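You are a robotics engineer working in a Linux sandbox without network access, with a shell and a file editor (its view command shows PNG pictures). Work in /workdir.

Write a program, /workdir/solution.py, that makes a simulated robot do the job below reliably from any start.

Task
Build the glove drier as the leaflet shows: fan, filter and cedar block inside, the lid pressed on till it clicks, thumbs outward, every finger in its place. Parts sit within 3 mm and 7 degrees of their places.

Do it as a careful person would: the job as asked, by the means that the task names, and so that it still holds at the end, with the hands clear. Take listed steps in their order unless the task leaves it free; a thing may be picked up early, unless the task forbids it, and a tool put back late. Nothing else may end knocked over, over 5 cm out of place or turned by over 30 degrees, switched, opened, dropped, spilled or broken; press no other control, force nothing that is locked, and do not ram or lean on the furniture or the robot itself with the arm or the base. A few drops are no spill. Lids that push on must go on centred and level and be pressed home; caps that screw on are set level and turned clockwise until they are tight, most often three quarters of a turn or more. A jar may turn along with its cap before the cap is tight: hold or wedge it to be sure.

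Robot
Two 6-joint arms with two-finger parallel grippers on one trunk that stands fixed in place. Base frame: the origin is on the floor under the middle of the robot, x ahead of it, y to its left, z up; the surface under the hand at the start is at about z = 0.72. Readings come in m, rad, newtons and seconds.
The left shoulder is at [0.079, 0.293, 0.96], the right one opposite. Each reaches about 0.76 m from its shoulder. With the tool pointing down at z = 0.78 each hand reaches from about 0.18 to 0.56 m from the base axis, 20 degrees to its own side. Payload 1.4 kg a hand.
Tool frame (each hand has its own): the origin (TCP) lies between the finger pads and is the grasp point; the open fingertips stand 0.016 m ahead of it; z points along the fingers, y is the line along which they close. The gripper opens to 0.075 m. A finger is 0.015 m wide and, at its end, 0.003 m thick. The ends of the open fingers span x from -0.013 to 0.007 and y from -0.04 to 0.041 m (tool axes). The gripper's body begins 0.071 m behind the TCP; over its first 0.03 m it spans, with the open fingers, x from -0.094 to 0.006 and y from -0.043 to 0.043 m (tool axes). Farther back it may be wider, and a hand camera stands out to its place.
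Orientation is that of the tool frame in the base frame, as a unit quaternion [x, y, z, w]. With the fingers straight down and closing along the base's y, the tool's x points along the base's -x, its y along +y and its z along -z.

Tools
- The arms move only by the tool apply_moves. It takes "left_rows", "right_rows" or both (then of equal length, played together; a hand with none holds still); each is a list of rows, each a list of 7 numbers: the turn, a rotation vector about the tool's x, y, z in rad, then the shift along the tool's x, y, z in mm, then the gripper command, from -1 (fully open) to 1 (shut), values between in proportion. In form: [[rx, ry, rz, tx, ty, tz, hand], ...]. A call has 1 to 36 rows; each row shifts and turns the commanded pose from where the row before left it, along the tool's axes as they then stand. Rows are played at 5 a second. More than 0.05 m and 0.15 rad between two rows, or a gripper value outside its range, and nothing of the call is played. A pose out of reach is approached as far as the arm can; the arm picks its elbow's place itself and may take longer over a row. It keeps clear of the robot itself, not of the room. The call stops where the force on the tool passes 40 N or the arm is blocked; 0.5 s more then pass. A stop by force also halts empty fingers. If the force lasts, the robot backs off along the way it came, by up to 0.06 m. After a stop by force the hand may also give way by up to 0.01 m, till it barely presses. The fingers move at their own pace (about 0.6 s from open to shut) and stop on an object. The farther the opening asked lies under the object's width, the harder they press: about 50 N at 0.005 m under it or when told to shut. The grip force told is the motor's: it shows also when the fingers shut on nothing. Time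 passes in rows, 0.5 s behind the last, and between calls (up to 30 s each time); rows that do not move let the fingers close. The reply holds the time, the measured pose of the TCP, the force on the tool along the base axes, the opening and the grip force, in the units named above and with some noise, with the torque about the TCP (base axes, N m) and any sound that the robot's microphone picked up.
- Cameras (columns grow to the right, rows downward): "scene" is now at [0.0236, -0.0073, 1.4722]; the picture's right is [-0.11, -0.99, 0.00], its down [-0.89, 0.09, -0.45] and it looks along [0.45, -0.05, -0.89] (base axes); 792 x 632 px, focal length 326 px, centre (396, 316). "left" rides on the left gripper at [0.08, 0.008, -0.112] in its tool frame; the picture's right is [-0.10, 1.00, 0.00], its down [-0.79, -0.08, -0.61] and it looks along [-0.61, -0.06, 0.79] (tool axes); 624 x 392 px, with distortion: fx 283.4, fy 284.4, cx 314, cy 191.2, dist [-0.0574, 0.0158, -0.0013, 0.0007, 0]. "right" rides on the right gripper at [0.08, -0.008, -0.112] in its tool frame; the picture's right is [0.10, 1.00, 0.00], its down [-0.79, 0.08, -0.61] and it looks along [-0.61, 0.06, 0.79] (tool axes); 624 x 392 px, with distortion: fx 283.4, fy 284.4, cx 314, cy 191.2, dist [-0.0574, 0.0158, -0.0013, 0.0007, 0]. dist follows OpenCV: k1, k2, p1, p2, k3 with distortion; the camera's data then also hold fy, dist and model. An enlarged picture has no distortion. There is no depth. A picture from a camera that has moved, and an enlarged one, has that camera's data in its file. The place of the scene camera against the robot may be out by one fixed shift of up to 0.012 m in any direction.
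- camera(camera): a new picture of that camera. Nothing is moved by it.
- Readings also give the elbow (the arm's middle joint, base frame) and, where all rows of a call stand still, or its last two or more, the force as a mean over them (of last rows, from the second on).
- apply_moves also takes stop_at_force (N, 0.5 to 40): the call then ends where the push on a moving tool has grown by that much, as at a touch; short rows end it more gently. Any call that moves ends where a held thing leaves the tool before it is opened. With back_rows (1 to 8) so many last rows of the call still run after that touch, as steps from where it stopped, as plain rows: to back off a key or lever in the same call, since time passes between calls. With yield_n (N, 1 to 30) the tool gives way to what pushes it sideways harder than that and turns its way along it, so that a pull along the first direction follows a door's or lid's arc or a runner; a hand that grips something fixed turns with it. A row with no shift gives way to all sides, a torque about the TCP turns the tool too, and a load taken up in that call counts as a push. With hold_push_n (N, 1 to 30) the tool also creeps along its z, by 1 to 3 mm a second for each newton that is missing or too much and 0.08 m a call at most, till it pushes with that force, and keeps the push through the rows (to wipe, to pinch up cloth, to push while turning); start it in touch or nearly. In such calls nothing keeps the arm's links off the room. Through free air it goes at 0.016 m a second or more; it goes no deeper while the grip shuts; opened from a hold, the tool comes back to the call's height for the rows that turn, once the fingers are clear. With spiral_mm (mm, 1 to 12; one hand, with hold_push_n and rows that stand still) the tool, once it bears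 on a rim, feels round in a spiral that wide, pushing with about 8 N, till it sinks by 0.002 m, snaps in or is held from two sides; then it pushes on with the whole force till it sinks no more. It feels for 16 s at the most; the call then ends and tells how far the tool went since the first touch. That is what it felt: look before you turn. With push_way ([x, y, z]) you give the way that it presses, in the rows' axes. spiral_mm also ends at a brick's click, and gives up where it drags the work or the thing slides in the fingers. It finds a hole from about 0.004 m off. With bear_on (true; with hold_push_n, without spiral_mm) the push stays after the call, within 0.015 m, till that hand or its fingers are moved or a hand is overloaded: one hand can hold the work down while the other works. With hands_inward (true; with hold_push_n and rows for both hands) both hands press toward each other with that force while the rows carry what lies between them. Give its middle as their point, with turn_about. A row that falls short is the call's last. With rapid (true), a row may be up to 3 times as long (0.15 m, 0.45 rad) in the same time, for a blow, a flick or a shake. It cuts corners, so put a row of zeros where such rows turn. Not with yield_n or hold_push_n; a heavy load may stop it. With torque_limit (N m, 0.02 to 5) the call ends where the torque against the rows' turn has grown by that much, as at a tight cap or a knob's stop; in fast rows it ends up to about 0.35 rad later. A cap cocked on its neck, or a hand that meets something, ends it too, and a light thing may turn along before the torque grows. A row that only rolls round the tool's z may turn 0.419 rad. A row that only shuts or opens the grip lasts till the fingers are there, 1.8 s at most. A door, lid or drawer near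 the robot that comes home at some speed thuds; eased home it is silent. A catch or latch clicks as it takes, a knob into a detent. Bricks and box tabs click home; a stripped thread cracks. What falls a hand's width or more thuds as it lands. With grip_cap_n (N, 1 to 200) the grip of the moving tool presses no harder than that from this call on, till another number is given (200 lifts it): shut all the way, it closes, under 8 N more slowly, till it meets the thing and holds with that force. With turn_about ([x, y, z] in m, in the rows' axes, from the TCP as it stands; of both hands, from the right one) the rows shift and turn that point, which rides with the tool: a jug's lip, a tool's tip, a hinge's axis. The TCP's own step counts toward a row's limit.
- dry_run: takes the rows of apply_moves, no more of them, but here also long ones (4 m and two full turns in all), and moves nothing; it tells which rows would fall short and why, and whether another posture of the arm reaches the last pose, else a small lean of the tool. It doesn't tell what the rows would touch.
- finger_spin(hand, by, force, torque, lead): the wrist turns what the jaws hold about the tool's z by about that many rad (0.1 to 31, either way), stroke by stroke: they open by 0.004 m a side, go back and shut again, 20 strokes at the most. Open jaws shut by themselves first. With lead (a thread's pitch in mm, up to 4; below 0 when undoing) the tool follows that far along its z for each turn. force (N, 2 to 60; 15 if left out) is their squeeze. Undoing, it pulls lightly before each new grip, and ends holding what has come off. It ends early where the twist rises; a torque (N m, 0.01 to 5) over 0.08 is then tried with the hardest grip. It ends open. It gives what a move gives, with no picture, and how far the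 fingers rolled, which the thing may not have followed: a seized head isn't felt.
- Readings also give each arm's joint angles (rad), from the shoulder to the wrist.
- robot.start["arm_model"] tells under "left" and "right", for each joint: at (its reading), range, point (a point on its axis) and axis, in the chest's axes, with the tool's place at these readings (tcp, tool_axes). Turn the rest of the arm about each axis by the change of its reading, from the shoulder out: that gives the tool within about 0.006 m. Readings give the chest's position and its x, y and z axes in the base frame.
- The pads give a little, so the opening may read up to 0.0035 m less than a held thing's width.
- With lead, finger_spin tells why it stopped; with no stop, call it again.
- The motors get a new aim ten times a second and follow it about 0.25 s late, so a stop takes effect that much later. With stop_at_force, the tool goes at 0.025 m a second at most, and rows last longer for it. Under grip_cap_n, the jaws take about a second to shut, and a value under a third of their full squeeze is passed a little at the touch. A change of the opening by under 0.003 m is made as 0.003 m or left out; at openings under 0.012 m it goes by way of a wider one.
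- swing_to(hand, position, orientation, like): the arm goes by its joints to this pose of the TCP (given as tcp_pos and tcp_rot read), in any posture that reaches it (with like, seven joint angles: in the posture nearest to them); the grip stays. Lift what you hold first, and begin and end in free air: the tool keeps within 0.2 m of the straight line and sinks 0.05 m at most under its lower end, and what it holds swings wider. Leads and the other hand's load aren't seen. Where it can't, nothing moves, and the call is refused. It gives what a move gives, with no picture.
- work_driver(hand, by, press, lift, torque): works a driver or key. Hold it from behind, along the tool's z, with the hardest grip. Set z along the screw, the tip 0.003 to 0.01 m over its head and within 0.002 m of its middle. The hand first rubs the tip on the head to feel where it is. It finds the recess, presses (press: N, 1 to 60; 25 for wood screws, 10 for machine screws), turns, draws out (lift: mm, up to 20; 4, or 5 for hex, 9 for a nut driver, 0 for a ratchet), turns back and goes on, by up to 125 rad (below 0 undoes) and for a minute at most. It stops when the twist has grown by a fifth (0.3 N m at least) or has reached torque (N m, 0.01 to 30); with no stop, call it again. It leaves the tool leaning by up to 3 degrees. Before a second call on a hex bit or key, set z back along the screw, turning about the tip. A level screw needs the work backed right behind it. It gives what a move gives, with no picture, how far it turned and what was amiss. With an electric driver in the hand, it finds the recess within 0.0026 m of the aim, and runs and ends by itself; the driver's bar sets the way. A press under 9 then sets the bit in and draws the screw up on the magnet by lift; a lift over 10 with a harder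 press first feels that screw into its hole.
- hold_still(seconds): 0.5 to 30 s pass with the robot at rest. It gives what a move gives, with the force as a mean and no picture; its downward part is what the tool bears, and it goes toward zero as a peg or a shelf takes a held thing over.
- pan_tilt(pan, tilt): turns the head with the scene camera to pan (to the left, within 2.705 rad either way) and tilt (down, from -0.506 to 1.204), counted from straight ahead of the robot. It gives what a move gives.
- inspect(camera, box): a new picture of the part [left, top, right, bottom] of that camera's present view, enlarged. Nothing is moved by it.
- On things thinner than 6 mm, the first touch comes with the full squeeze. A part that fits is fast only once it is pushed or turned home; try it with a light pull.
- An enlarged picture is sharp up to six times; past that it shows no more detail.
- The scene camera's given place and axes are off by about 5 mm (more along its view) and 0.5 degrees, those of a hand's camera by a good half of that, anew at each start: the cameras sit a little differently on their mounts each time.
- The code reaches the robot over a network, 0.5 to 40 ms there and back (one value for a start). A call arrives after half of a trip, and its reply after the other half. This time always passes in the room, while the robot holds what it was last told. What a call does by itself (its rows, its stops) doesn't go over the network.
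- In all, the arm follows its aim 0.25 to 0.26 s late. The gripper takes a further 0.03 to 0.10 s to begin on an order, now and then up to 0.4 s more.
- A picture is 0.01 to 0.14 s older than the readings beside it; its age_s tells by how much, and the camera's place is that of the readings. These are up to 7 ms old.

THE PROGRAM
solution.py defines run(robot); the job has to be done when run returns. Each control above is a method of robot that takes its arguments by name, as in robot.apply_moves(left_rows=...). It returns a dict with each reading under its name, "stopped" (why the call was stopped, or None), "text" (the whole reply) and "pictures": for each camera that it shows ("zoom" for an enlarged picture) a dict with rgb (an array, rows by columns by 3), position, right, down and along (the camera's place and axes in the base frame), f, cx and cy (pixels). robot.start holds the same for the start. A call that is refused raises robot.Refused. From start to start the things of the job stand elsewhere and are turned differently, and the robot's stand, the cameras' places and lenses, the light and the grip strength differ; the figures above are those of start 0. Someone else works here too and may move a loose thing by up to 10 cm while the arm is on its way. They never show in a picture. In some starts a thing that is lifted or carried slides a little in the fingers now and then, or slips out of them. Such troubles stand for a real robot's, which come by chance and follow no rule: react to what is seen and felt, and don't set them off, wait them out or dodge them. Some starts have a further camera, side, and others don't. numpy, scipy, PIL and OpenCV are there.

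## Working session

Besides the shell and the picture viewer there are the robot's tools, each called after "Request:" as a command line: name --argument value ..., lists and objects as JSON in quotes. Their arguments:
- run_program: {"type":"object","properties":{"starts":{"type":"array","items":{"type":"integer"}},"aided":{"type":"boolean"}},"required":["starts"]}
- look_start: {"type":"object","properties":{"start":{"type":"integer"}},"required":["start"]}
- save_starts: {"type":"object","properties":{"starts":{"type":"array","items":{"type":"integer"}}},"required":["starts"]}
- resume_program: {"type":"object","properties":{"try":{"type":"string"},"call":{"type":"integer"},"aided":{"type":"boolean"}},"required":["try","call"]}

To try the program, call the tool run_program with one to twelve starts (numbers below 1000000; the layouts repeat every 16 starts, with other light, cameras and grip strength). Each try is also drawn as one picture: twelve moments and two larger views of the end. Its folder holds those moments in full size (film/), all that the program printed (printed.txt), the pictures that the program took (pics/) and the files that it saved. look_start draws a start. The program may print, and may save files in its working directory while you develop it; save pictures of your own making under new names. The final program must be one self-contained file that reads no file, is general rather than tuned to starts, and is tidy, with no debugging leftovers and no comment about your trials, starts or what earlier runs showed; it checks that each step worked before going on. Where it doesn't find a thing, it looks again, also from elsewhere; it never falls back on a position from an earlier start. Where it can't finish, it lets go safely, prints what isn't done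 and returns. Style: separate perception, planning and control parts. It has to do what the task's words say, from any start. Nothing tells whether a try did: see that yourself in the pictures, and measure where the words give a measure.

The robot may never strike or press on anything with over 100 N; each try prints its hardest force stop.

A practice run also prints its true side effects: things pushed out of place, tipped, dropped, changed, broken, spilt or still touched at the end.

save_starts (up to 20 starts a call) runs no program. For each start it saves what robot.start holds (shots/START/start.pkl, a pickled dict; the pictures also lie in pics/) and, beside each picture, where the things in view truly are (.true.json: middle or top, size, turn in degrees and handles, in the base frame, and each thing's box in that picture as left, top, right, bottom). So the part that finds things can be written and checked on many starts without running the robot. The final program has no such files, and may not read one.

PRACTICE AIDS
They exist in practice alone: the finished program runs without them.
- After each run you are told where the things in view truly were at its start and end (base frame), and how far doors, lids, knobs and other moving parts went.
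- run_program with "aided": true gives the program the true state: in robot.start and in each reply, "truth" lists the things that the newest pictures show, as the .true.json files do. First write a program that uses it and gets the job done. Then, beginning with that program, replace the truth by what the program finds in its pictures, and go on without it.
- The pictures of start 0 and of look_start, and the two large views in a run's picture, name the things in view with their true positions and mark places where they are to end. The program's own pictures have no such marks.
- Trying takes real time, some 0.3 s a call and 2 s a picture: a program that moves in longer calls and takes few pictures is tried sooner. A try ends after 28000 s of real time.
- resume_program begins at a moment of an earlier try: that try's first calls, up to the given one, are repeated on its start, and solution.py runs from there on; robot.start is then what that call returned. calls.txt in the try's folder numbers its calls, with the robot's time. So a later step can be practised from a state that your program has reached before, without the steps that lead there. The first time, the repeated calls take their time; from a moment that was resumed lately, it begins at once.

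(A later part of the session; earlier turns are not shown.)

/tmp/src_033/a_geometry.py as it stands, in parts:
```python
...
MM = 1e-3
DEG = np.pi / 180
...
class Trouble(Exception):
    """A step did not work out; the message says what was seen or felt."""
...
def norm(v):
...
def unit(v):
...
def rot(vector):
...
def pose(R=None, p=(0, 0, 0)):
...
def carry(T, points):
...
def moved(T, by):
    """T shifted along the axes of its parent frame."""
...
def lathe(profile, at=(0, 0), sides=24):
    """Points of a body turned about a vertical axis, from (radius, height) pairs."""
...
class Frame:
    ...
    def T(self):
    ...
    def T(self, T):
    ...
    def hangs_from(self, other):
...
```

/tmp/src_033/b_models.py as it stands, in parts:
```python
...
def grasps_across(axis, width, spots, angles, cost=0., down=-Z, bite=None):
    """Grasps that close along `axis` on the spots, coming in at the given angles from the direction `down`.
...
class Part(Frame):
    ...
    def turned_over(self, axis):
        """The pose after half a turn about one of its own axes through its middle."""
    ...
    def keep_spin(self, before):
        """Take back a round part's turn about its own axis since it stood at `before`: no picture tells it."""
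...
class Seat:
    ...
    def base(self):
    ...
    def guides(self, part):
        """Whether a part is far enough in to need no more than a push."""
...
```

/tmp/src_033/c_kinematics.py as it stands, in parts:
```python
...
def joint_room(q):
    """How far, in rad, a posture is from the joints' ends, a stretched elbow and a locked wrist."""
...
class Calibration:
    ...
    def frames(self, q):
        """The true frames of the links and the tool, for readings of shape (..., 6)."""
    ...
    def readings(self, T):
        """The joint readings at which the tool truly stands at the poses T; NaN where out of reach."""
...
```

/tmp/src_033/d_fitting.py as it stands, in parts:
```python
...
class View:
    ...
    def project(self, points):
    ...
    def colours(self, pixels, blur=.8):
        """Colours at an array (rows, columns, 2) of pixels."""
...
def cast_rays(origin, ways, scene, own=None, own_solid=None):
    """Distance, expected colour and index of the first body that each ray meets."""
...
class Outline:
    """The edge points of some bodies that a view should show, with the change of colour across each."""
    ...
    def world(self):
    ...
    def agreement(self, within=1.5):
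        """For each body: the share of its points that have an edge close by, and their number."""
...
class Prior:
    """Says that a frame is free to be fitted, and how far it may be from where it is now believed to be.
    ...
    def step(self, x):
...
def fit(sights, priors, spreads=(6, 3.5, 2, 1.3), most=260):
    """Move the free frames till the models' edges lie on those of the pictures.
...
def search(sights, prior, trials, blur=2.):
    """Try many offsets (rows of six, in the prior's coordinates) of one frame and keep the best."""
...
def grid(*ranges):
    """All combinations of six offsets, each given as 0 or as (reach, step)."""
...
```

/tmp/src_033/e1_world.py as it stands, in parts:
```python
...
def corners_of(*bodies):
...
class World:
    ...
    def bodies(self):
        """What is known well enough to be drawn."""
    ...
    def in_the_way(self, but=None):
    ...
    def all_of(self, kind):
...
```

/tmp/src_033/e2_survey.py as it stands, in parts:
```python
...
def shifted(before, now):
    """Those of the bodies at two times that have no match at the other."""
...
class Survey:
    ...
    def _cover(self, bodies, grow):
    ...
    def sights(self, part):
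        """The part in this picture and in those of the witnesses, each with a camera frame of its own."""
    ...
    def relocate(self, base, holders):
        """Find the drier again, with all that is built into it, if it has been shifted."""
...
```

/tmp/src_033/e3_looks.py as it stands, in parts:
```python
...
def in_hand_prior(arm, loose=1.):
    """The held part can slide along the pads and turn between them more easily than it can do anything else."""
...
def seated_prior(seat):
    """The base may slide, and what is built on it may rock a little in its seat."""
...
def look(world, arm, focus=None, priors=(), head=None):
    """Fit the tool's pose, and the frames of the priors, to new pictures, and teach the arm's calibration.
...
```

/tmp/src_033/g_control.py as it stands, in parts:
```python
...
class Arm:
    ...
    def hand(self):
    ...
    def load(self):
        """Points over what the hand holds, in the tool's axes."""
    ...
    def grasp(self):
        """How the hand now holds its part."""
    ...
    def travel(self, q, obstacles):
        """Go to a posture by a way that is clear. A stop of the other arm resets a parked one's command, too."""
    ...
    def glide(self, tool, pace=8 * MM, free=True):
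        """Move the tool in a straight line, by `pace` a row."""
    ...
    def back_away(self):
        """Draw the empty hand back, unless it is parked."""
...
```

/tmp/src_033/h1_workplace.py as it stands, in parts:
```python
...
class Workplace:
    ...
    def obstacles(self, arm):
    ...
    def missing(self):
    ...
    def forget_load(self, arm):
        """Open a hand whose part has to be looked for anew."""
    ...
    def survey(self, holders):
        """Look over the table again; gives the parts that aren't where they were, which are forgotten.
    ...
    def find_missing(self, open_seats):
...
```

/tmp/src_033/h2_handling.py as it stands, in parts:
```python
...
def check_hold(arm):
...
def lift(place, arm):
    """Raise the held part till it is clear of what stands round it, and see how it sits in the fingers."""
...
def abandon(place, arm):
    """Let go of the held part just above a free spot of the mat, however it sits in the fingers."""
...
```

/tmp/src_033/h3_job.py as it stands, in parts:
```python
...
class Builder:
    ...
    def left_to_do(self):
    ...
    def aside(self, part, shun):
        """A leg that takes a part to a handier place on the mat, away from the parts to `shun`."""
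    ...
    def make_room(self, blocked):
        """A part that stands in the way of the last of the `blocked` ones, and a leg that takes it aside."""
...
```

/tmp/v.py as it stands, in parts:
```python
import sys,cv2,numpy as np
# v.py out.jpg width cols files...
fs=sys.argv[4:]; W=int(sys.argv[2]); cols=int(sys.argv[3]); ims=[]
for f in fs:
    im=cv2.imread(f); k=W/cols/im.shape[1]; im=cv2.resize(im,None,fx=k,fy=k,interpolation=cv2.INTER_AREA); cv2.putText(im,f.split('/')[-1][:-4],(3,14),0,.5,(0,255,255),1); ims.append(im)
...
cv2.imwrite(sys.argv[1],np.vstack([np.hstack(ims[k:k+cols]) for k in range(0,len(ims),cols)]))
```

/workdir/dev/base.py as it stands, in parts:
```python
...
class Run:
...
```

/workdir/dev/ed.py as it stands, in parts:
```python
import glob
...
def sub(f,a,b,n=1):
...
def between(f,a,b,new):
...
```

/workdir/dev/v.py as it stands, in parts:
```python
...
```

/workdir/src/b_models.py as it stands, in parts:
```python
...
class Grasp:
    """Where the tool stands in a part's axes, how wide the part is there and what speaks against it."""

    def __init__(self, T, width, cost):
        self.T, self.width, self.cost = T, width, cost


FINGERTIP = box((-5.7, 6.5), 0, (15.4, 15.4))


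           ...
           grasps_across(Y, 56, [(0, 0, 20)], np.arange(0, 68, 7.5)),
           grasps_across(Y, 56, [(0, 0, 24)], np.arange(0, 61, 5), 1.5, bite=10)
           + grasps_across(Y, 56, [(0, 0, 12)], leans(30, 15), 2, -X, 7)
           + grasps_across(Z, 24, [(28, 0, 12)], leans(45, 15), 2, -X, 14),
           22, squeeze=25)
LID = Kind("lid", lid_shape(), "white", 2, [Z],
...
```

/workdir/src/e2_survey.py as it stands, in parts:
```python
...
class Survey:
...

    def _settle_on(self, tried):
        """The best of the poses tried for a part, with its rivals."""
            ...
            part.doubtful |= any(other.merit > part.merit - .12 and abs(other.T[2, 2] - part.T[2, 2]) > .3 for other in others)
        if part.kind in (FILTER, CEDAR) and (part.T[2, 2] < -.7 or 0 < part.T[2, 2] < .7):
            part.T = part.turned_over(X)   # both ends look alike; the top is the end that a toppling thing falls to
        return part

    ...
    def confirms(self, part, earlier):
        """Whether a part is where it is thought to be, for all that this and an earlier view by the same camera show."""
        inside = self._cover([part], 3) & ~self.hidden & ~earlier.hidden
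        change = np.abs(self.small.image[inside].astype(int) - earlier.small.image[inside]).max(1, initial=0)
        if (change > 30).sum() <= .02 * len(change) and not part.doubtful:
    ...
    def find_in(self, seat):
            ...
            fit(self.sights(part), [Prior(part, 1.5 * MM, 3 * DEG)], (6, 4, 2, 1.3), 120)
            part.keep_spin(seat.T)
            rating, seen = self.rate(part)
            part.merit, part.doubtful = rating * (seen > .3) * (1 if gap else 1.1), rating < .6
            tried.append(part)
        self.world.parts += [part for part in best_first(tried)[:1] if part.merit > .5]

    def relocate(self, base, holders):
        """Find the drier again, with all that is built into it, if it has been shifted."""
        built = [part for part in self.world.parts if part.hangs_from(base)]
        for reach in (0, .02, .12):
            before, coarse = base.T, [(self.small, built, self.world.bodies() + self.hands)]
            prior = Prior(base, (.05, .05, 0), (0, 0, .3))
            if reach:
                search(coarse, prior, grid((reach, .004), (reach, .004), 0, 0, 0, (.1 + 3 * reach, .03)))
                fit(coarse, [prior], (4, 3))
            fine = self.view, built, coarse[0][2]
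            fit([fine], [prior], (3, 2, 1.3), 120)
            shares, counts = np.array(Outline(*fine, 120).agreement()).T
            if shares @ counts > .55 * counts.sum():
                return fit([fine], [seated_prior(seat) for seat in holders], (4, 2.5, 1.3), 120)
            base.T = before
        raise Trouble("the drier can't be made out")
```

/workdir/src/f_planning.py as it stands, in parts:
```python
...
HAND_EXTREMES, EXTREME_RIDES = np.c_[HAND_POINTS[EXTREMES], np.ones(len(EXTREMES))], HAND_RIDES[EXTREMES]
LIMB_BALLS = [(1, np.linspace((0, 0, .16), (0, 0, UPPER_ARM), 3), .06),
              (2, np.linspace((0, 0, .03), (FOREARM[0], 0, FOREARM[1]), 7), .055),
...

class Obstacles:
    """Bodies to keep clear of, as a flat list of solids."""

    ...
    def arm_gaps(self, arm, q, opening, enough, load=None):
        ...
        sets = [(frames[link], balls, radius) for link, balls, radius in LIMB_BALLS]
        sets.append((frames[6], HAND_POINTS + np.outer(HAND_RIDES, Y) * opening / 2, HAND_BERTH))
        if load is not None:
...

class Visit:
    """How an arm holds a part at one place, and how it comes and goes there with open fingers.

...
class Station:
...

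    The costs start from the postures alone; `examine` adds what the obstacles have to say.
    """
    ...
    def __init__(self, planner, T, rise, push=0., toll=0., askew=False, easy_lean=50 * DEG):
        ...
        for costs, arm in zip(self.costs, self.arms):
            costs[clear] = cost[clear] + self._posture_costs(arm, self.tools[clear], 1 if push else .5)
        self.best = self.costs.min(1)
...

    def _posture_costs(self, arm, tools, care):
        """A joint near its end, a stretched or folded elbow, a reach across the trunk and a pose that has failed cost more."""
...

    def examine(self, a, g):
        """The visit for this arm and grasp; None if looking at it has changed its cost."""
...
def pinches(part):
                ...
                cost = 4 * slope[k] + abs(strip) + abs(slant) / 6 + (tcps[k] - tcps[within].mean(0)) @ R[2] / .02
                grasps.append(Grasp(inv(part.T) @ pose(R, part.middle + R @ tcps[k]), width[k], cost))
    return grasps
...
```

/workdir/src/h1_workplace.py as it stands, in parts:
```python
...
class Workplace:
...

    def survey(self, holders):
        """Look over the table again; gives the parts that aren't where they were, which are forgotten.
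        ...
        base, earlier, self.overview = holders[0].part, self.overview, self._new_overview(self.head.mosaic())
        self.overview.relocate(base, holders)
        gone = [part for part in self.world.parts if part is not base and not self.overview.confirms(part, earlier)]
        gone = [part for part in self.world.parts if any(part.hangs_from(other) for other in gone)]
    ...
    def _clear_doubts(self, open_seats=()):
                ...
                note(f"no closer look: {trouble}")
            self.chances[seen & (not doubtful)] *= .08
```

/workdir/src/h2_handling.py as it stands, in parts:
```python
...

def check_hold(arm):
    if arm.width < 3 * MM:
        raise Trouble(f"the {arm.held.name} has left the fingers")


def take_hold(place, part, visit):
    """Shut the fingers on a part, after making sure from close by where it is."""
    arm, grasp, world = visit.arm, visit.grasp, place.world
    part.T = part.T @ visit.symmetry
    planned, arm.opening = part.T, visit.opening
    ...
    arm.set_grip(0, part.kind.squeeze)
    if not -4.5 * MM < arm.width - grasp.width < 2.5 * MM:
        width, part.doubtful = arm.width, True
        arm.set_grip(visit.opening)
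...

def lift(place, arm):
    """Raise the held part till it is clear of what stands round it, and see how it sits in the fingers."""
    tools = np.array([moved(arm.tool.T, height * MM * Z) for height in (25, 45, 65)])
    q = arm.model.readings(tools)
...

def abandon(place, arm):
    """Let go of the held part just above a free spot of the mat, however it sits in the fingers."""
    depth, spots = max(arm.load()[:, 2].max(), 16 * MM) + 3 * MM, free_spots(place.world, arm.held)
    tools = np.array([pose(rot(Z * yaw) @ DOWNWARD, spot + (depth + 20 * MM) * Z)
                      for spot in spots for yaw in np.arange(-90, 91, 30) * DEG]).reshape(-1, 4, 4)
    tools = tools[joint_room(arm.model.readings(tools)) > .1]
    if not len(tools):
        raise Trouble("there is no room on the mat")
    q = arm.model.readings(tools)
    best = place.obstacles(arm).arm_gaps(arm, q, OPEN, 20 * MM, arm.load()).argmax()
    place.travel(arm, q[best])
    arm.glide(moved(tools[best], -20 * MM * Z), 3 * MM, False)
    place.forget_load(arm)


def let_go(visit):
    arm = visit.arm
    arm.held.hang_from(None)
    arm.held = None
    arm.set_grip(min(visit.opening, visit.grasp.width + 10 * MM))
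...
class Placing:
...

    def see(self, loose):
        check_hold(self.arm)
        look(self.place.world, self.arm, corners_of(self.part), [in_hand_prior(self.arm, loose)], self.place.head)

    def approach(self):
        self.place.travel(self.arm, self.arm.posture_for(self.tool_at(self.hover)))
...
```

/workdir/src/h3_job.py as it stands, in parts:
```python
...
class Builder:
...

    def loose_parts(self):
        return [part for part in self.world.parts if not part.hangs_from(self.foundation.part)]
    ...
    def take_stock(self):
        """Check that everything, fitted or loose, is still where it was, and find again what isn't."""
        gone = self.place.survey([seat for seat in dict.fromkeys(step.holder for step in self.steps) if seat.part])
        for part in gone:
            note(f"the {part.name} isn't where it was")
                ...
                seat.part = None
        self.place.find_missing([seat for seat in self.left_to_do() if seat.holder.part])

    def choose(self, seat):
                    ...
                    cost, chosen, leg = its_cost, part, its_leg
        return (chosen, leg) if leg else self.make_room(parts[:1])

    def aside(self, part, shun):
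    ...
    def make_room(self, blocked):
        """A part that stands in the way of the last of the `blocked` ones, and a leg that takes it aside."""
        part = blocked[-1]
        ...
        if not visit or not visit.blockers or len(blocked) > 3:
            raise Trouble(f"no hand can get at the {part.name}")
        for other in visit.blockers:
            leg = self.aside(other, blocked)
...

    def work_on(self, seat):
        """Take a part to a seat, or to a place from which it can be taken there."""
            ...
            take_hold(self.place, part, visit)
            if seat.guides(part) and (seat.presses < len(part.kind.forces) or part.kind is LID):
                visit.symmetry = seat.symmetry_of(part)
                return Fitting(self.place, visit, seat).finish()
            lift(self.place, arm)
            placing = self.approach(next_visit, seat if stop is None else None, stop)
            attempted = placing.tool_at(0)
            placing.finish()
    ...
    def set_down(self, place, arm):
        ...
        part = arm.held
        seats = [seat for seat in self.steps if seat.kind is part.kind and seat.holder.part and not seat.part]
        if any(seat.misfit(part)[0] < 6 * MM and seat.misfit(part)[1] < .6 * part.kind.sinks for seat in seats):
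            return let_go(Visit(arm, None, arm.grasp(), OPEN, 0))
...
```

```bash
cd /workdir; sed -n 1,60p dev/lk.py | cut -c1-200; cat > /tmp/c.py <<'E'
import sys; sys.path.insert(0,'/workdir/dev')
from lk import *
E
ls runs/033_start77/pics | sed -n '1,5p'; ls runs/033_start77/pics | wc -l; python3 dev/v.py /tmp/v.jpg 1500 1 runs/033_start77/ov/034.jpg runs/033_start77/ov/038.jpg runs/033_start77/ov/043.jpg
```

```text
# offline looks: Look(path).run()
import sys; sys.path.insert(0,'/workdir/dev')
from shim import *
import shim
class Look:
        s.path=path; s.world,s.arm,s.focus,s.priors,s.head,s.seat=load(path); s.pics,s.truth,s.c1,s.c2=pickle.load(REST[0])
        s.d=path.split('/lk/')[0].removesuffix('/re'); s.tag=s.d.split('/')[-1].replace('_start','.')+'/'+path[-7:-4]
        s.arm.limbs[-1]=Frame(None,s.arm.eye,CAMERA)
        s.part=s.priors[0].frame if s.priors else None; s.held=s.part is not None and s.part is s.arm.held
    def run(s):
        num=sorted({int(f.split('/')[-1].split('_')[0]) for f in glob.glob(s.d+'/pics/*.png')}); it=iter(s.pics); s.views=[]
        def nxt(frame):
            k,f,c=next(it); s.views.append(View(cv2.imread(f'{s.d}/pics/{num[k]:03d}_zoom.png')[...,::-1].copy(),f,c,frame)); return s.views[-1]
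        s.arm.picture=lambda *a:nxt(s.arm.eye)
        if s.head: s.head.picture=lambda *a:nxt(s.head.frame.copy())
        s.before=s.part.T if s.part else None
        s.r=ORIG[dv,'look'](s.world,s.arm,s.focus,s.priors,s.head); return s
    def true(s,p):
        c=[t for t in s.truth or [] if TK.get(t['name']) is p.kind]
        t=c and min(c,key=lambda t:norm(t['centre']-p.middle)); return t if t and norm(t['centre']-p.middle)<.04 else None
    def err(s):
        "middle error relative to the base, and tilt error"
        b=s.world.all_of(BASE)[0]; tb,t=s.true(b),s.true(s.part)
        if not (t and tb): return None
        off=b.middle-tb['centre']; off[2]=0
        return s.part.middle-t['centre']-off, np.arccos(min(s.part.T[2,2],1))/DEG-t.get('tilt',0)
    def draw(s,k,sc=1,only=False): return draw(s.views[k],[s.part] if only else [s.world.mat]+s.world.parts,s.world.bodies()+s.arm.hand()+s.arm.limbs,s=sc,most=160)
def looks(*pats):
    for p in pats:
        for f in sorted(glob.glob(f'/workdir/runs/{p}/lk/*.pkl')+glob.glob(f'/workdir/runs/{p}/re/lk/*.pkl')): yield Look(f)
def one(tag):
    r,n=tag.split('/'); r=r.replace('.','_start'); return Look((glob.glob(f'/workdir/runs/{r}/lk/{n}.pkl')+glob.glob(f'/workdir/runs/{r}/re/lk/{n}.pkl'))[0])
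000_left.json
000_left.png
000_right.json
000_right.png
000_scene.json
2008
```

View /tmp/v.jpg

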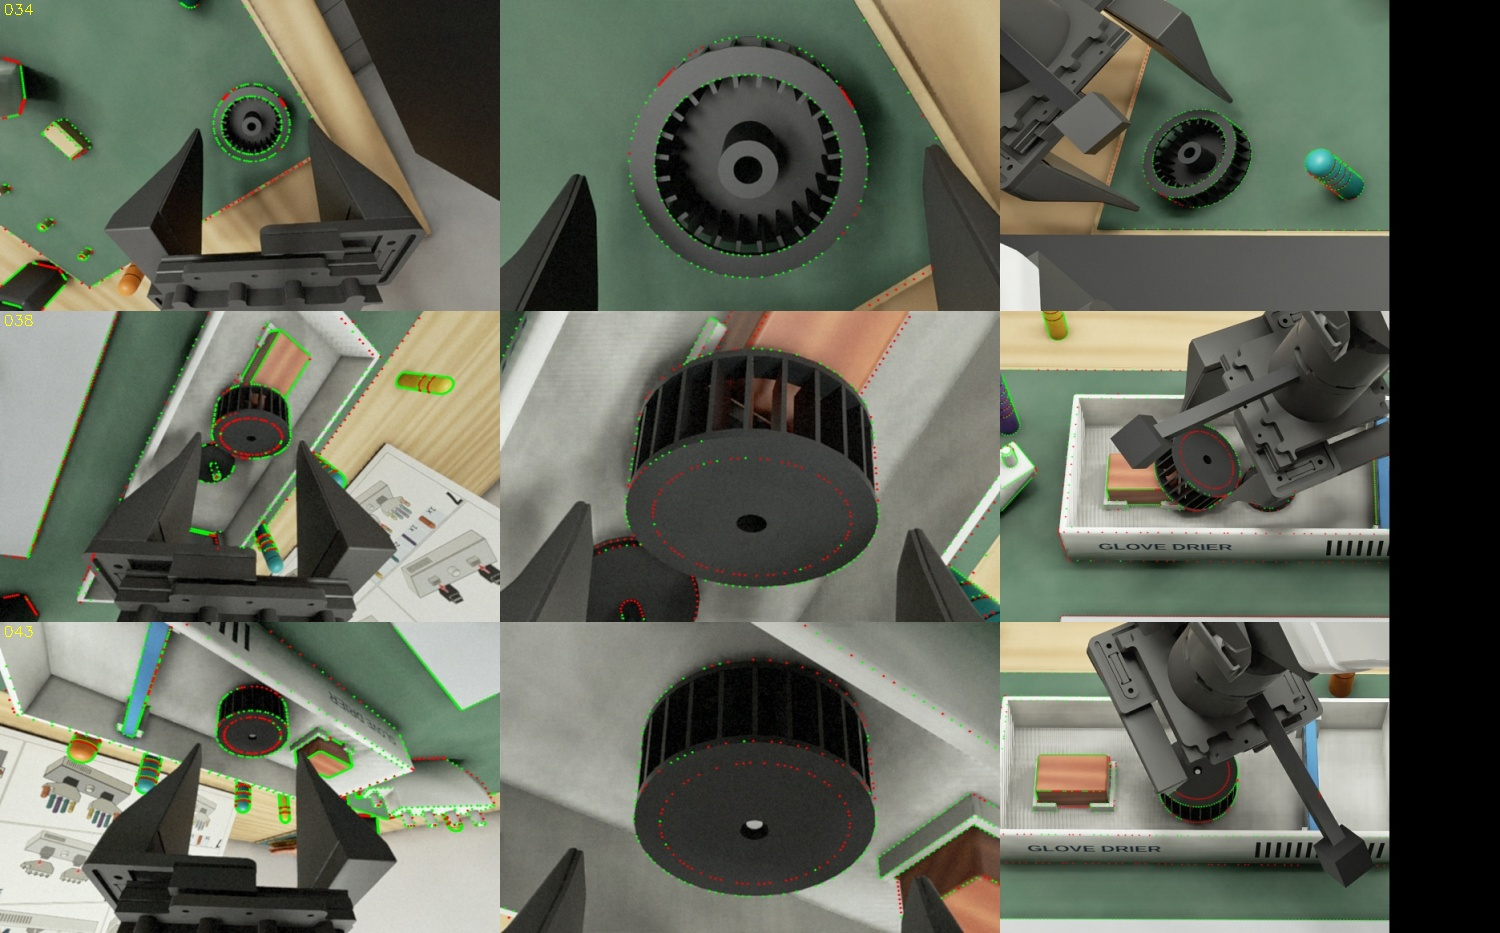

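```bash
cd /workdir; sed -n '/^class Outline/,/^class Prior/p' src/d_fitting.py; cat dev/o1.py
```

```text
class Outline:
    """The edge points of some bodies that a view should show, with the change of colour across each."""

    def __init__(self, view, bodies, scene, most=260):
        self.view, self.bodies = view, bodies
        scene = list(bodies) + [b for b in scene if b not in bodies]
        origin = view.frame.T[:3, 3]
        parts = [self._edges_of(index, body, origin, 2 * most) for index, body in enumerate(bodies)]
        own, solid, local, world, outward, inner, outer, rim = (np.concatenate(c) for c in zip(*parts))
        aim = world + outward * np.where(rim, .3 * MM, 0)[:, None] - origin
        distance, behind, _ = cast_rays(origin, unit(aim), scene, own, solid)
        change, fickle = surest_change(inner, behind)
        change = np.where(rim[:, None], change, outer - inner)
        keep = np.flatnonzero((distance > norm(aim) - 1.6 * MM) & (norm(change) > 18))
        keep = np.concatenate([self._thinned(keep[own[keep] == index], most) for index in range(len(bodies))])
        self.own, self.local, self.rim, self.fickle = own[keep], local[keep], rim[keep], (fickle & rim)[keep]
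        self.trust = np.where(rim & (distance < norm(aim) + 2 * MM), .25, 1.)[keep]   # shadows blur contact lines
        self.change, self.contrast = unit(change[keep]), norm(change[keep])
        world, outward = world[keep], outward[keep]
        self.normal = unit(view.project(world + outward * .1 * MM) - view.project(world))
        along = unit(view.project(world + np.cross(unit(world - origin), outward) * .1 * MM) - view.project(world))
        self.normal = unit(self.normal - along * (self.normal * along).sum(1)[:, None])
        self.pixels_per_m = view.f / norm(world - origin)

    @staticmethod
    def _thinned(indices, most):
        return indices if len(indices) <= most else indices[np.linspace(0, len(indices) - 1, most).astype(int)]

    def _edges_of(self, index, body, origin, most):
        shape, T = body.shape, body.T
        R = T[:3, :3]
        to_eye = unit((origin - T[:3, 3]) @ R - shape.edge_points)
        facing = np.einsum("nkc,nc->nk", shape.edge_normals, to_eye) * np.where(shape.edge_bare, 1, 0)
        seen = facing > 1e-6
        sharp = (shape.edge_normals[:, 0] * shape.edge_normals[:, 1]).sum(1) < .8
        plain = shape.edge_radius < 1.6 * MM
        rim = seen[:, 0] != seen[:, 1]
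        use = np.flatnonzero(rim | (seen.all(1) & sharp & plain & (facing.min(1) > .12)))
        use = use[self.view.shows(self.view.project(carry(T, shape.edge_points[use])))]
        use = self._thinned(use, 2 * most)
        rim, front = rim[use], facing[use].argmax(1)
        near, far = shape.edge_normals[use, front], shape.edge_normals[use, 1 - front]
        outward = unit(np.cross(shape.edge_ways[use], to_eye[use]))
        outward *= np.sign((outward * (far - near * (near * far).sum(1)[:, None])).sum(1) + 1e-12)[:, None]
        buried = ~shape.edge_bare[use].all(1)
        bulge = np.where(buried[:, None], near, np.where(rim[:, None], outward, unit(near + far)))
        local = shape.edge_points[use] + bulge * shape.edge_radius[use, None]
        colour = shape.colours[shape.edge_solid[use]]
        return (np.full(len(use), index), shape.edge_solid[use], local, carry(T, local), outward @ R.T,
                shaded(colour, near @ R.T), shaded(colour, far @ R.T), rim)

    def __len__(self):
        return len(self.own)

    def world(self):
        points = np.empty_like(self.local)
        for index, body in enumerate(self.bodies):
            points[self.own == index] = carry(body.T, self.local[self.own == index])
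        return points

    def response(self, pixels, span, blur):
        """Strength of the expected colour step at whole-pixel offsets along each normal."""
        offsets = np.arange(-span - 1, span + 2)[None, :, None] * self.normal[:, None]
        along = self.normal[:, None, ::-1] * [1, -1]
        colours = sum(self.view.colours(pixels[:, None] + offsets + along * k, blur) for k in (-1.3, 0, 1.3)) / 3
        level = np.einsum("nkc,nc->nk", colours, self.change)
        steps = (level[:, 2:] - level[:, :-2]) * (.9 + blur) / self.contrast[:, None]
        return np.where(self.fickle[:, None], np.abs(steps), steps)

    def match(self, spread):
        """For each point, where along its normal the likeliest edge lies, and how clear it is."""
        pixels = self.view.project(self.world())
        span = int(np.ceil(2.2 * spread)) + 2
        strength = self.response(pixels, span, .8)
        before, here, after = strength[:, :-2], strength[:, 1:-1], strength[:, 2:]
        peak = (here >= before) & (here > after) & (here * self.contrast[:, None] > 7) & (here > .1)
        offset = np.arange(1 - span, span) + .5 * (before - after) / np.minimum(before - 2 * here + after, -1e-6)
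        merit = np.where(peak, np.minimum(here, .7) * np.exp(-.5 * (offset / spread) ** 2), 0)
        rows, best = np.arange(len(self)), merit.argmax(1)
        found = (merit[rows, best] > 0) & self.view.shows(pixels)
        offset = np.where(found, offset[rows, best], 0)
        before, after = self.view.colours(pixels + (offset + [[-2.5], [2.5]])[..., None] * self.normal).sum(-1)
        offset += self.view.bleed * (after - before) / (after + before + 1)
        clarity = np.where(found, np.minimum(here[rows, best] * self.contrast / 30, 1) * self.trust, 0)
        return (pixels * self.normal).sum(1) + offset, offset, clarity

    def agreement(self, within=1.5):
        """For each body: the share of its points that have an edge close by, and their number."""
        if not len(self):
            return [(0., 0)] * len(self.bodies)
        _, offset, clarity = self.match(within)
        good = (clarity > 0) & (np.abs(offset) < within)
        weight = np.minimum(self.contrast, 70) * self.trust
        mine = [self.own == index for index in range(len(self.bodies))]
        return [(float((good * weight)[m].sum() / max(weight[m].sum(), 1)), int(m.sum())) for m in mine]

    def support(self):
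        """The weight of the points that have an edge near them and that of all, with rare directions counting more."""
        if not len(self):
            return 0., 0.
        _, offset, clarity = self.match(2.5)
        sector = np.round(np.arctan2(*self.normal.T) / (30 * DEG)).astype(int) % 12
        weight = np.minimum(self.contrast, 70) * self.trust
        weight /= np.sqrt(np.bincount(sector, weight)[sector])
        return weight @ ((clarity > 0) * np.exp(-(offset / (1.6 + .35 * MM * self.pixels_per_m)) ** 4)), weight.sum()

    def scores(self, pixels, blur):
        """How well each of many placements (trials, points, 2) of the points lies on edges."""
        step = self.normal * max(blur, 1)
        across = self.view.colours(pixels + step, blur) - self.view.colours(pixels - step, blur)
        strength = np.einsum("tnc,nc->tn", across, self.change) / np.minimum(self.contrast, 110)
        return (np.clip(strength, -.1, .55) * self.view.shows(pixels)).mean(1)


def support(sights):
    """How much of the traced bodies' outlines is found in the pictures, and how much of them should show."""
    return np.sum([Outline(*sight, 160).support() for sight in sights], 0)


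class Prior:
# replay the overview detection of a snapshot
import sys; sys.path.insert(0,'/workdir/dev')
from shim import *
for d in sys.argv[1:]:
    b=restore(None,f'/workdir/runs/{d}/ck_0.pkl'); w=b.world; o=b.place.overview; w.clutter=[]; old=w.parts
    w.parts=[]; o=Survey(w,o.view,o.hands); o.outline_clutter(); o.find([BASE,LID]); o.find(b.place.missing()); o.outline_clutter()
    print(d,'missing',[k.name for k in b.place.missing()])
    for p in w.parts:
        q=min([x for x in old if x.kind is p.kind]+[Frame(shift(9,9,9),None,p.shape)],key=lambda x:norm(x.middle-p.middle))
        if p.doubtful or norm(q.middle-p.middle)>.004 or p.kind is PALM: print('  ',p.name,'?'*int(p.doubtful),round(p.merit,2),r1(p.middle),round(np.arccos(p.T[2,2])/DEG),'was',r1(q.middle))
```

```bash
cd /workdir; cat > /tmp/c.py <<'E'
import sys; sys.path.insert(0,'/workdir/dev')
from lk import *
def hollow(view,part,scene):
    eye=view.frame.T[:3,3]; z=24 if part.T[:3,2]@(eye-part.middle)>0 else 0
    pts=carry(part.T,np.array([lathe([(r,z)],sides=48) for r in (25,19,15)]).reshape(-1,3)*MM)
    shown=(cast_rays(eye,unit(pts-eye),scene)[0]>norm(pts-eye)-2*MM).reshape(3,-1).all(0)
    g=view.colours(view.project(pts)).sum(-1).reshape(3,-1)[:,shown]
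    return round(float(np.median(g[1:].min(0)/g[0])),2),round(float(np.percentile(g[1:].min(0)/g[0],25)),2),int(shown.sum())
for f in sorted(glob.glob('runs/03[1-3]_*/ck_0.pkl')+glob.glob('runs/028*/ck_0.pkl')):
    b=restore(None,f); o=b.place.overview
    for p in b.world.all_of(FAN): print(f[5:16],hollow(o.view,p,b.world.bodies()),end='; ')
print()
for n in ('033','034','035','037','038','039','040','043'):
    l=one('033.77/'+n).run(); print(n,[hollow(v,l.part,l.world.bodies()+l.arm.hand()) for v in l.views])
b=restore(None,'runs/033_start77/ck_3.pkl')
E
python3 /tmp/c.py
```

```text
Traceback (most recent call last):
  File "/tmp/c.py", line 11, in <module>
    for p in b.world.all_of(FAN): print(f[5:16],hollow(o.view,p,b.world.bodies()),end='; ')
                                                ~~~~~~^^^^^^^^^^^^^^^^^^^^^^^^^^^
  File "/tmp/c.py", line 7, in hollow
    g=view.colours(view.project(pts)).sum(-1).reshape(3,-1)[:,shown]
      ~~~~~~~~~~~~^^^^^^^^^^^^^^^^^^^
  File "/workdir/src/d_fitting.py", line 80, in colours
    return cv2.remap(self._blurred[blur], pixels.astype(np.float32), None, cv2.INTER_LINEAR,
           ~~~~~~~~~^^^^^^^^^^^^^^^^^^^^^^^^^^^^^^^^^^^^^^^^^^^^^^^^^^^^^^^^^^^^^^^^^^^^^^^^
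cv2.error: OpenCV(4.12.0) /io/opencv/modules/imgproc/src/imgwarp.cpp:1821: error: (-215:Assertion failed) ((map1.type() == CV_32FC2 || map1.type() == CV_16SC2) && map2.empty()) || (map1.type() == CV_32FC1 && map2.type() == CV_32FC1) in function 'remap'
```

```bash
cd /workdir; sed -i 's/g=view.colours(view.project(pts)).sum(-1).reshape(3,-1)/g=view.colours(view.project(pts).reshape(3,-1,2)).sum(-1)/' /tmp/c.py; python3 /tmp/c.py 2>&1 | tail -20
```

```text
028_start33 (0.11, 0.04, 48); 028_start35 (0.16, 0.09, 48); 028_start37 (0.08, 0.05, 48); 028_start38 (0.12, 0.05, 48); 028_start39 (0.06, 0.04, 48); 028_start40 (0.22, 0.1, 48); 028_start41 (0.24, 0.08, 48); 028_start42 (0.13, 0.03, 48); 028_start43 (0.11, 0.08, 48); 028_start44 (0.17, 0.08, 48); 028_start45 (0.08, 0.04, 48); 028_start47 (0.11, 0.03, 48); 031_start54 (0.09, 0.04, 48); 031_start56 (0.18, 0.09, 48); 031_start62 (0.13, 0.04, 48); 031_start64 (0.12, 0.04, 48); 032_start65 (0.08, 0.04, 48); 032_start66 (0.12, 0.06, 48); 032_start67 (0.12, 0.06, 48); 032_start68 (0.13, 0.07, 34); 032_start69 (0.09, 0.04, 48); 032_start71 (0.1, 0.05, 48); 032_start73 (0.17, 0.07, 48); 032_start74 (0.11, 0.04, 48); 033_start75 (0.1, 0.08, 48); 033_start76 (0.11, 0.03, 48); 033_start77 (0.08, 0.04, 48); 033_start79 (0.09, 0.04, 48); 
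033 [(0.19, 0.07, 48), (0.16, 0.04, 48), (0.08, 0.04, 48)]
034 [(0.19, 0.06, 48), (0.1, 0.04, 48), (0.08, 0.04, 48)]
035 [(0.14, 0.08, 48), (0.12, 0.06, 48), (0.13, 0.06, 48)]
037 [(0.99, 0.95, 48), (1.03, 0.97, 48), (1.05, 1.0, 48)]
038 [(1.02, 0.94, 48), (1.04, 0.98, 48), (1.13, 0.98, 48)]
039 [(0.98, 0.93, 48), (0.99, 0.92, 48), (0.96, 0.78, 37)]
040 [(1.04, 0.8, 48), (1.03, 0.93, 48), (0.94, 0.88, 14)]
043 [(0.91, 0.82, 48), (0.91, 0.87, 48), (0.99, 0.96, 20)]
```

```bash
cd /workdir; cat > /tmp/c.py <<'E'
import sys; sys.path.insert(0,'/workdir/dev')
from lk import *
l=one('033.76/119'); arm=l.arm; w=l.world
for q in ([0.312, 0.115, 2.69, -0.162, 1.36, -0.34],[0.312, 0.176, 2.71, -0.26, 1.36, -0.339]):
    q=np.array([q]); print({o.name:round(Obstacles([o]).arm_gaps(arm,q,.051,.05)[0]*1e3) for o in w.in_the_way() if Obstacles([o]).arm_gaps(arm,q,.051,.05)[0]<.04},[r1(f[0][:3,3]) for f in arm.model.frames(q)[1:]])
E
python3 /tmp/c.py; python3 dev/calls.py 033_start76 1164 1185 j | cut -c1-170 | head -8; python3 dev/v.py /tmp/v.jpg 1200 1 runs/033_start76/ov/119.jpg
```

```text
{'mat': 34, "the robot's plate": 26, 'palm': 10, "the robot's trunk": 12} ['[86.5 -300.4 960.6]', '[114.1 -290.5 1222.9]', '[245.7 -247.6 1012.1]', '[278.4 -237.0 946.5]', '[278.4 -237.0 946.5]', '[311.9 -208.4 779.3]']
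{'mat': 22, 'table': 31, "the robot's plate": 33, 'palm': 2, "the robot's trunk": 20} ['[86.5 -300.4 960.6]', '[129.3 -285.5 1220.7]', '[244.3 -248.1 999.3]', '[278.0 -237.2 934.3]', '[278.0 -237.2 934.3]', '[314.1 -207.7 767.9]']
966 1168.1 r 1 d [0.0 0.0 0.0] p [283.4 -382.5 1055.0] F [0.5, 0.1, 1.2] w 0.051 [-0.3, -0.103, 0.0, 1.606, 1.447, 1.571, -0.302]  
968 1172.1 r 17 d [1.9 203.7 260.2] p [308.2 -199.5 799.8] F [0.6, -0.8, 0.6] w 0.051 [0.307, 0.026, 0.0, 2.663, -0.049, 1.358, -0.344]  
972 1175.0 r 5 d [10.6 -0.9 15.3] p [305.6 -197.6 779.9] F [-1.1, -1.5, 1.7] w 0.051 [0.319, 0.115, 0.0, 2.691, -0.162, 1.365, -0.337]  
976 1177.9 r 7 d [13.6 -1.3 22.0] p [305.5 -199.1 753.3] F [-1.1, 0.5, 3.7] w 0.051 [0.314, 0.257, 0.0, 2.716, -0.325, 1.361, -0.339]  
977 1178.9 r 1 d [-4.5 -2.7 1.4] p [305.5 -198.8 753.2] F [-1.4, -0.1, 2.7] w 0.051 [0.316, 0.257, 0.0, 2.716, -0.325, 1.363, -0.339]  
978 1179.6 r 1 d [0.0 0.2 0.4] p [305.5 -198.7 753.2] F [-1.8, -1.4, 4.1] w 0.051 [0.316, 0.257, 0.0, 2.716, -0.326, 1.363, -0.339]  
979 1180.3 r 1 d [0.2 0.1 0.3] p [305.5 -198.7 753.2] F [-1.0, -1.2, 4.3] w 0.051 [0.316, 0.257, 0.0, 2.716, -0.326, 1.363, -0.339]  
980 1181.1 r 1 d [0.2 0.0 0.3] p [305.5 -198.5 753.1] F [-2.0, -1.2, 7.1] w 0.051 [0.318, 0.258, 0.0, 2.716, -0.326, 1.363, -0.339]  
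```

View /tmp/v.jpg

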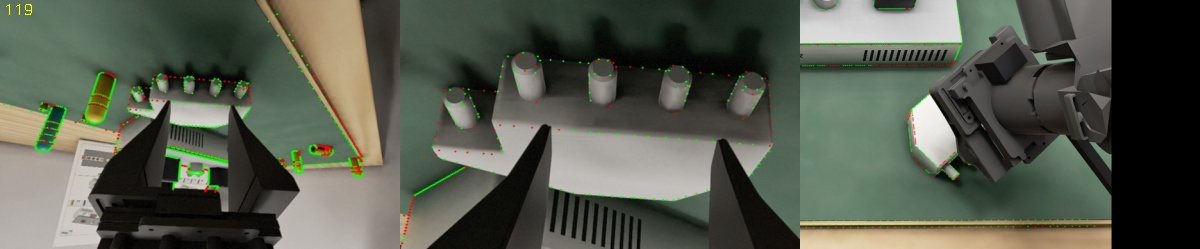

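```bash
cd /workdir; cat > /tmp/e.py <<'E'
import sys; sys.path.insert(0,'/workdir/dev')
from ed import *
# fan: both ways up
sub('b',"""           grasps_across(Y, 56, [(0, 0, 24)], np.arange(0, 61, 5), 1.5, bite=10)
""","""           grasps_across(Y, 56, [(0, 0, 24)], np.arange(0, 61, 5), 1.5, bite=10)
           + grasps_across(Y, 56, [(0, 0, 4)], np.arange(0, 68, 7.5), .5, Z)
           + grasps_across(Y, 56, [(0, 0, 0)], np.arange(0, 61, 5), 1.5, Z, 10)
""")
sub('e2',"""    def _settle_on(self, tried):""",'''    def _wrong_way_round(self, part):
        """Whether the fan shows its flat face where its dark, open one should be, or the other way round."""
        if part.kind is not FAN:
            return False
        view, _, scene = max(self.sights(part), key=lambda sight: abs(unit(sight[0].frame.T[:3, 3] - part.middle) @ part.T[:3, 2]))
        eye = view.frame.T[:3, 3]
        shows_top = (eye - part.middle) @ part.T[:3, 2] > 0
        rings = carry(part.T, np.array([lathe([(radius, 24 * shows_top)], sides=48) for radius in (25, 19, 15)]) * MM)
        distances = cast_rays(eye, unit(rings - eye).reshape(-1, 3), scene + [part])[0].reshape(3, -1)
        rim, *inside = view.colours(view.project(rings)).sum(-1)[:, (distances > norm(rings - eye) - 2 * MM).all(0)]
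        return len(rim) > 12 and (np.median(np.min(inside, 0) / (rim + 1)) < .6) != shows_top

    def _settle_on(self, tried):''')
sub('e2',"""        if part.kind in (FILTER, CEDAR) and (part.T[2, 2] < -.7 or 0 < part.T[2, 2] < .7):
            part.T = part.turned_over(X)   # both ends look alike; the top is the end that a toppling thing falls to
""","""        # Both ends of the filter and of the cedar block look alike; the top is the end that a toppling thing falls to.
        if part.kind in (FILTER, CEDAR) and (part.T[2, 2] < -.7 or 0 < part.T[2, 2] < .7) or self._wrong_way_round(part):
            part.T = part.turned_over(X)
""")
sub('e2',"""        inside = self._cover([part], 3) & ~self.hidden & ~earlier.hidden
""","""        if self._wrong_way_round(part):
            return False
        inside = self._cover([part], 3) & ~self.hidden & ~earlier.hidden
""")
sub('e2',"""            part.keep_spin(seat.T)
            rating, seen""","""            part.keep_spin(seat.T)
            if self._wrong_way_round(part):
                part.T = part.turned_over(X)
            rating, seen""")
between('e2',"    def relocate(","",'''    def relocate(self, base, holders):
        """Find the drier again, with all that is built into it, if it has been shifted."""
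        built, before, found = [part for part in self.world.parts if part.hangs_from(base)], base.T, []
        coarse, fine = [(view, built, self.world.bodies() + self.hands) for view in (self.small, self.view)]
        for reach in (0, .02, .12):
            base.T = before
            prior = Prior(base, (.05, .05, 0), (0, 0, .3))
            if reach:
                search([coarse], prior, grid((reach, .004), (reach, .004), 0, 0, 0, (.1 + 3 * reach, .03)))
                fit([coarse], [prior], (4, 3))
            fit([fine], [prior], (3, 2, 1.3), 120)
            shares, counts = np.array(Outline(*fine, 120).agreement()).T
            found.append((shares @ counts / max(counts.sum(), 1) - reach / 2, base.T))
            if shares @ counts > .55 * counts.sum():
                break
        share, base.T = max(found, key=lambda pair: pair[0])
        if share < .25:
            base.T = before
            raise Trouble("the drier can't be made out")
        fit([fine], [seated_prior(seat) for seat in holders], (4, 2.5, 1.3), 120)
''')
# survey: a dropped lid may hide things
sub('h1','''    def survey(self, holders):''','''    def survey(self, holders, open_seats):''')
sub('h1',"""        self.overview.relocate(base, holders)
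""","""        if LID in self.missing():   # it may hide much of the rest
            self.find_missing(open_seats)
        self.overview.relocate(base, holders)
""")
sub('h3',"""        gone = self.place.survey([seat for seat in dict.fromkeys(step.holder for step in self.steps) if seat.part])
""","""        holders = [seat for seat in dict.fromkeys(step.holder for step in self.steps) if seat.part]
        gone = self.place.survey(holders, self.open_seats())
""")
sub('h3',"""        self.place.find_missing([seat for seat in self.left_to_do() if seat.holder.part])
""","""        self.place.find_missing(self.open_seats())
""")
sub('h3',"""    def loose_parts(self):""","""    def open_seats(self):
        return [seat for seat in self.left_to_do() if seat.holder.part]

    def loose_parts(self):""")
sub('h3',"""        seats = [seat for seat in self.steps if seat.kind is part.kind and seat.holder.part and not seat.part]
""","""        seats = [seat for seat in self.open_seats() if seat.kind is part.kind]
""")
# doubts
sub('h1',"""            self.chances[seen & (not doubtful)] *= .08
""","""            self.chances[seen & (not doubtful)] *= .08
            if sum(norm(spot - other) < .03 for other in checked) > 1:
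                for part in set(self.world.parts) - set(suspects):
                    part.doubtful &= part.merit < .4 or part in shifted(suspects, [part])
""")
# rescue
sub('b','''    """Where the tool stands in a part's axes, how wide the part is there and what speaks against it."""

    def __init__(self, T, width, cost):
        self.T, self.width, self.cost = T, width, cost
''','''    """Where the tool stands in a part's axes, how wide the part is there and what speaks against it.

    A `rough` one leaves it open how the part comes to sit in the fingers.
    """

    def __init__(self, T, width, cost, rough=False):
        self.T, self.width, self.cost, self.rough = T, width, cost, rough
''')
sub('f',"width[k], cost))","float(width[k]), cost, rough=True))")
sub('f',"""LIMB_BALLS = [""","""LIMB_BALLS = [""")
sub('f',"""class Obstacles:
""","""def hand_at(opening):
    return HAND_POINTS + np.outer(HAND_RIDES, Y) * opening / 2


class Obstacles:
""")
sub('f',"HAND_POINTS + np.outer(HAND_RIDES, Y) * opening / 2, HAND_BERTH","hand_at(opening), HAND_BERTH")
sub('h2',"""    if not -4.5 * MM < arm.width - grasp.width < 2.5 * MM:
""","""    if not (4 * MM < arm.width if grasp.rough else -4.5 * MM < arm.width - grasp.width < 2.5 * MM):
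""")
sub('h2','''clear of what stands round it, and see how it sits in the fingers."""''','''clear of what stands round it."""''')
sub('h2',"""    check_hold(arm)
    look(place.world, arm, corners_of(arm.held), [in_hand_prior(arm)], place.head)

""",'''    check_hold(arm)


def see_load(place, arm, loose=1.):
    """See how the held part sits in the fingers."""
    check_hold(arm)
    look(place.world, arm, corners_of(arm.held), [in_hand_prior(arm, loose)], place.head)

''')
between('h2',"def abandon(","def let_go",'''def abandon(place, arm):
    """Let go of the held part just above a free spot of the mat, without tilting it if that can be."""
    points, spots = np.r_[arm.load(), hand_at(arm.width + 15 * MM)], free_spots(place.world, arm.held)
    middle = carry(arm.held.local, arm.held.shape.centre)
    for attitude in (arm.tool.T[:3, :3], DOWNWARD):
        turned = [rot(Z * yaw) @ attitude for yaw in np.arange(0, 360, 20) * DEG]
        height = 23 * MM - (points @ attitude[2]).min()
        tools = np.array([pose(R, spot - R @ middle * [1, 1, 0] + height * Z) for spot in spots for R in turned]).reshape(-1, 4, 4)
        q = arm.model.readings(np.array([tools, moved(tools, -20 * MM * Z)]))
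        costs = posture_costs(arm, q[::-1], .5)
        costs -= 300 * place.obstacles(arm).arm_gaps(arm, np.nan_to_num(q[0]), OPEN, 20 * MM, arm.load()) if spots else 0
        if costs.min(initial=0) < -1:
            place.travel(arm, q[0, costs.argmin()])
            arm.glide(moved(tools[costs.argmin()], -20 * MM * Z), 3 * MM, False)
            return place.forget_load(arm)
    raise Trouble("there is no room on the mat")


''')
between('h2',"    def see(self, loose):\n        check_hold(self.arm)\n        look(","    def approach",'''    def see(self, loose):
        see_load(self.place, self.arm, loose)

''')
between('f',"    def _posture_costs(","    def examine",'''    def _reach_costs(self, arm, tools, care):
        q = np.array([arm.model.readings(backed_off(tools, 1, height)) for height in (0, self.rise)])
        return posture_costs(arm, q, care) + 1.5 * sum(likeness(tools, failed) for failed in arm.failures)

''')
sub('f',"self._posture_costs(","self._reach_costs(")
sub('f',"""class Visit:
""",'''def posture_costs(arm, q, care):
    """For postures (2, n, 6) at work and lifted: a joint near its end, a stretched or folded elbow and a reach across cost more."""
    room, stretch = joint_room(q).min(0), np.maximum(1.5 - q[..., 2].min(0), 0)
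    cost = 2 * (np.maximum(.3 - room, 0) / .25) ** 2 + care * (stretch / .4) ** 2 + 2 * np.maximum(q[0, ..., 2] - 2.3, 0)
    return np.where(room > .05, cost + (np.maximum(-q[0, ..., 0] * arm.side - .9, 0) / .2) ** 2, np.inf)


class Visit:
''')
sub('f',"""    The costs start from the postures alone; `examine`""","""    The costs start from the postures and from what has failed before; `examine`""")
sub('h3',"""        return (chosen, leg) if leg else self.make_room(parts[:1])
""","""        return (chosen, leg) if leg else self.make_room(parts[:1]) or self.rescue(parts)
""")
sub('h3','''and a leg that takes it aside."""''','''and a leg that takes it aside, if any."""''')
sub('h3',"""            raise Trouble(f"no hand can get at the {part.name}")
""","""            return None
""")
sub('h3',"""    def work_on(self, seat):""",'''    def rescue(self, parts):
        """One of the parts that none of their own grasps will move, and a leg that gets it onto the open mat anyhow."""
        for part in parts:
            visit = plan_pinch(self.world, part, self.arms)
            if visit:
                return part, (visit, None, None)
        raise Trouble(f"no hand can get at the {parts[0].name}")

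    def work_on(self, seat):''')
sub('h3',"""            if seat.guides(part) and (""","""            if visit.grasp.rough:
                lift(self.place, arm)
                abandon(self.place, arm)
                return arm.back_away()
            if seat.guides(part) and (""")
sub('h3',"""            lift(self.place, arm)
            placing =""","""            lift(self.place, arm)
            see_load(self.place, arm)
            placing =""")
sub('h3',"""        lift(place, arm)
        stop, visit""","""        lift(place, arm)
        see_load(place, arm)
        stop, visit""")
E
python3 /tmp/e.py; grep -n "def moved" -A4 src/a_geometry.py; grep -n "def carry" -A3 src/a_geometry.py;  grep -n "def project" -A6 src/d_fitting.py
```

```text
73:def moved(T, by):
74-    """T shifted along the axes of its parent frame."""
75-    return pose(T[:3, :3], T[:3, 3] + by)
76-
77-
69:def carry(T, points):
70-    return np.asarray(points) @ T[:3, :3].T + T[:3, 3]
71-
72-
28:    def project(self, points):
29-        local = carry(inv(self.frame.T), points)
30-        return self.f * local[..., :2] / np.maximum(local[..., 2:], 1e-3) + self.centre
31-
32-    def rays(self, pixels):
33-        flat = (np.asarray(pixels, float) - self.centre) / self.f
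34-        return unit(np.concatenate([flat, np.ones(flat.shape[:-1] + (1,))], -1)) @ self.frame.T[:3, :3].T
```

```bash
cd /workdir; cat > /tmp/e.py <<'E'
import sys; sys.path.insert(0,'/workdir/dev')
from ed import *
between('h2',"def abandon(","def let_go",'''def abandon(place, arm):
    """Let go of the held part just above a free spot of the mat, without tilting it if that can be."""
    points, spots = np.r_[arm.load(), hand_at(arm.width + 15 * MM)], free_spots(place.world, arm.held)
    middle, hover = carry(arm.held.local, arm.held.shape.centre), 20 * MM
    for attitude in (arm.tool.T[:3, :3], DOWNWARD) if spots else ():
        turned = [rot(Z * yaw) @ attitude for yaw in np.arange(0, 360, 20) * DEG]
        height = 3 * MM - (points @ attitude[2]).min()
        tools = np.array([pose(R, spot - R @ middle * [1, 1, 0] + height * Z) for spot in spots for R in turned])
        q = arm.model.readings(np.array([tools, backed_off(tools, 1, hover)]))
        gaps = place.obstacles(arm).arm_gaps(arm, np.nan_to_num(q[1]), OPEN, 15 * MM, arm.load())
        costs = posture_costs(arm, q, .5) + (1 - gaps / (15 * MM)) * 5
        if costs.min() < 4:
            place.travel(arm, q[1, costs.argmin()])
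            arm.glide(tools[costs.argmin()], 3 * MM, False)
            return place.forget_load(arm)
    raise Trouble("there is no room on the mat")


''')
E
python3 /tmp/e.py; cat > /tmp/b.py <<'E'
import sys; sys.path.insert(0,'/workdir/dev')
from p2 import *
def reach(b,pt,skip):
    obs=Obstacles([x for x in b.world.in_the_way() if x not in skip]); out=[]
    Rs=[rot(Z*be*DEG)@rot(Y*le*DEG)@rot(Z*ro*DEG)@DOWNWARD for be in range(0,360,15) for le in range(5,76,10) for ro in range(0,360,20)]
    T=np.array([pose(R,pt-R@[0,0,.014]) for R in Rs])
    for arm in b.arms:
        q=arm.model.readings(T); ok=joint_room(q)>.06; g=obs.arm_gaps(arm,q[ok],0.,.01) if ok.any() else np.array([-1])
        out.append((int(ok.sum()),int((g>.001).sum()),round(g.max()*1e3)))
    return out
b=restore(None,'/workdir/runs/033_start76/ck_15.pkl'); base=b.foundation.part; loose=[p for p in b.world.parts if not p.hangs_from(base)]; print(r1(base.middle))
for rel in ([191,-30],[191,8],[195,48],[195,85],[170,0],[150,0]): print(rel,reach(b,base.T[:3,3]+np.r_[rel,0]*MM,loose))
b=restore(None,'/workdir/runs/033_start75/ck_13.pkl'); base=b.foundation.part; loose=[p for p in b.world.parts if not p.hangs_from(base)]
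for rel in ([99,-15],[82,42],[82,14],[86,-50],[99,45],[66,0],[66,70]): print(rel,reach(b,base.T[:3,3]+np.r_[rel,8]*MM,loose))
E
python3 /tmp/b.py
```

```text
[473.7 -56.3 751.2]
[191, -30] [(150, 0, -32), (377, 13, 5)]
[191, 8] [(209, 0, -13), (331, 0, -6)]
[195, 48] [(254, 0, -1), (259, 0, -13)]
[195, 85] [(307, 0, -3), (211, 0, -16)]
[170, 0] [(255, 0, -11), (405, 2, 5)]
[150, 0] [(295, 0, -4), (472, 2, 5)]
[99, -15] [(566, 0, 1), (687, 23, 6)]
[82, 42] [(793, 27, 6), (597, 0, 0)]
[82, 14] [(716, 5, 2), (667, 7, 6)]
[86, -50] [(527, 0, -9), (827, 45, 6)]
[99, 45] [(717, 35, 6), (536, 7, 4)]
[66, 0] [(738, 0, 0), (792, 0, 0)]
[66, 70] [(952, 3, 4), (571, 0, -1)]
```

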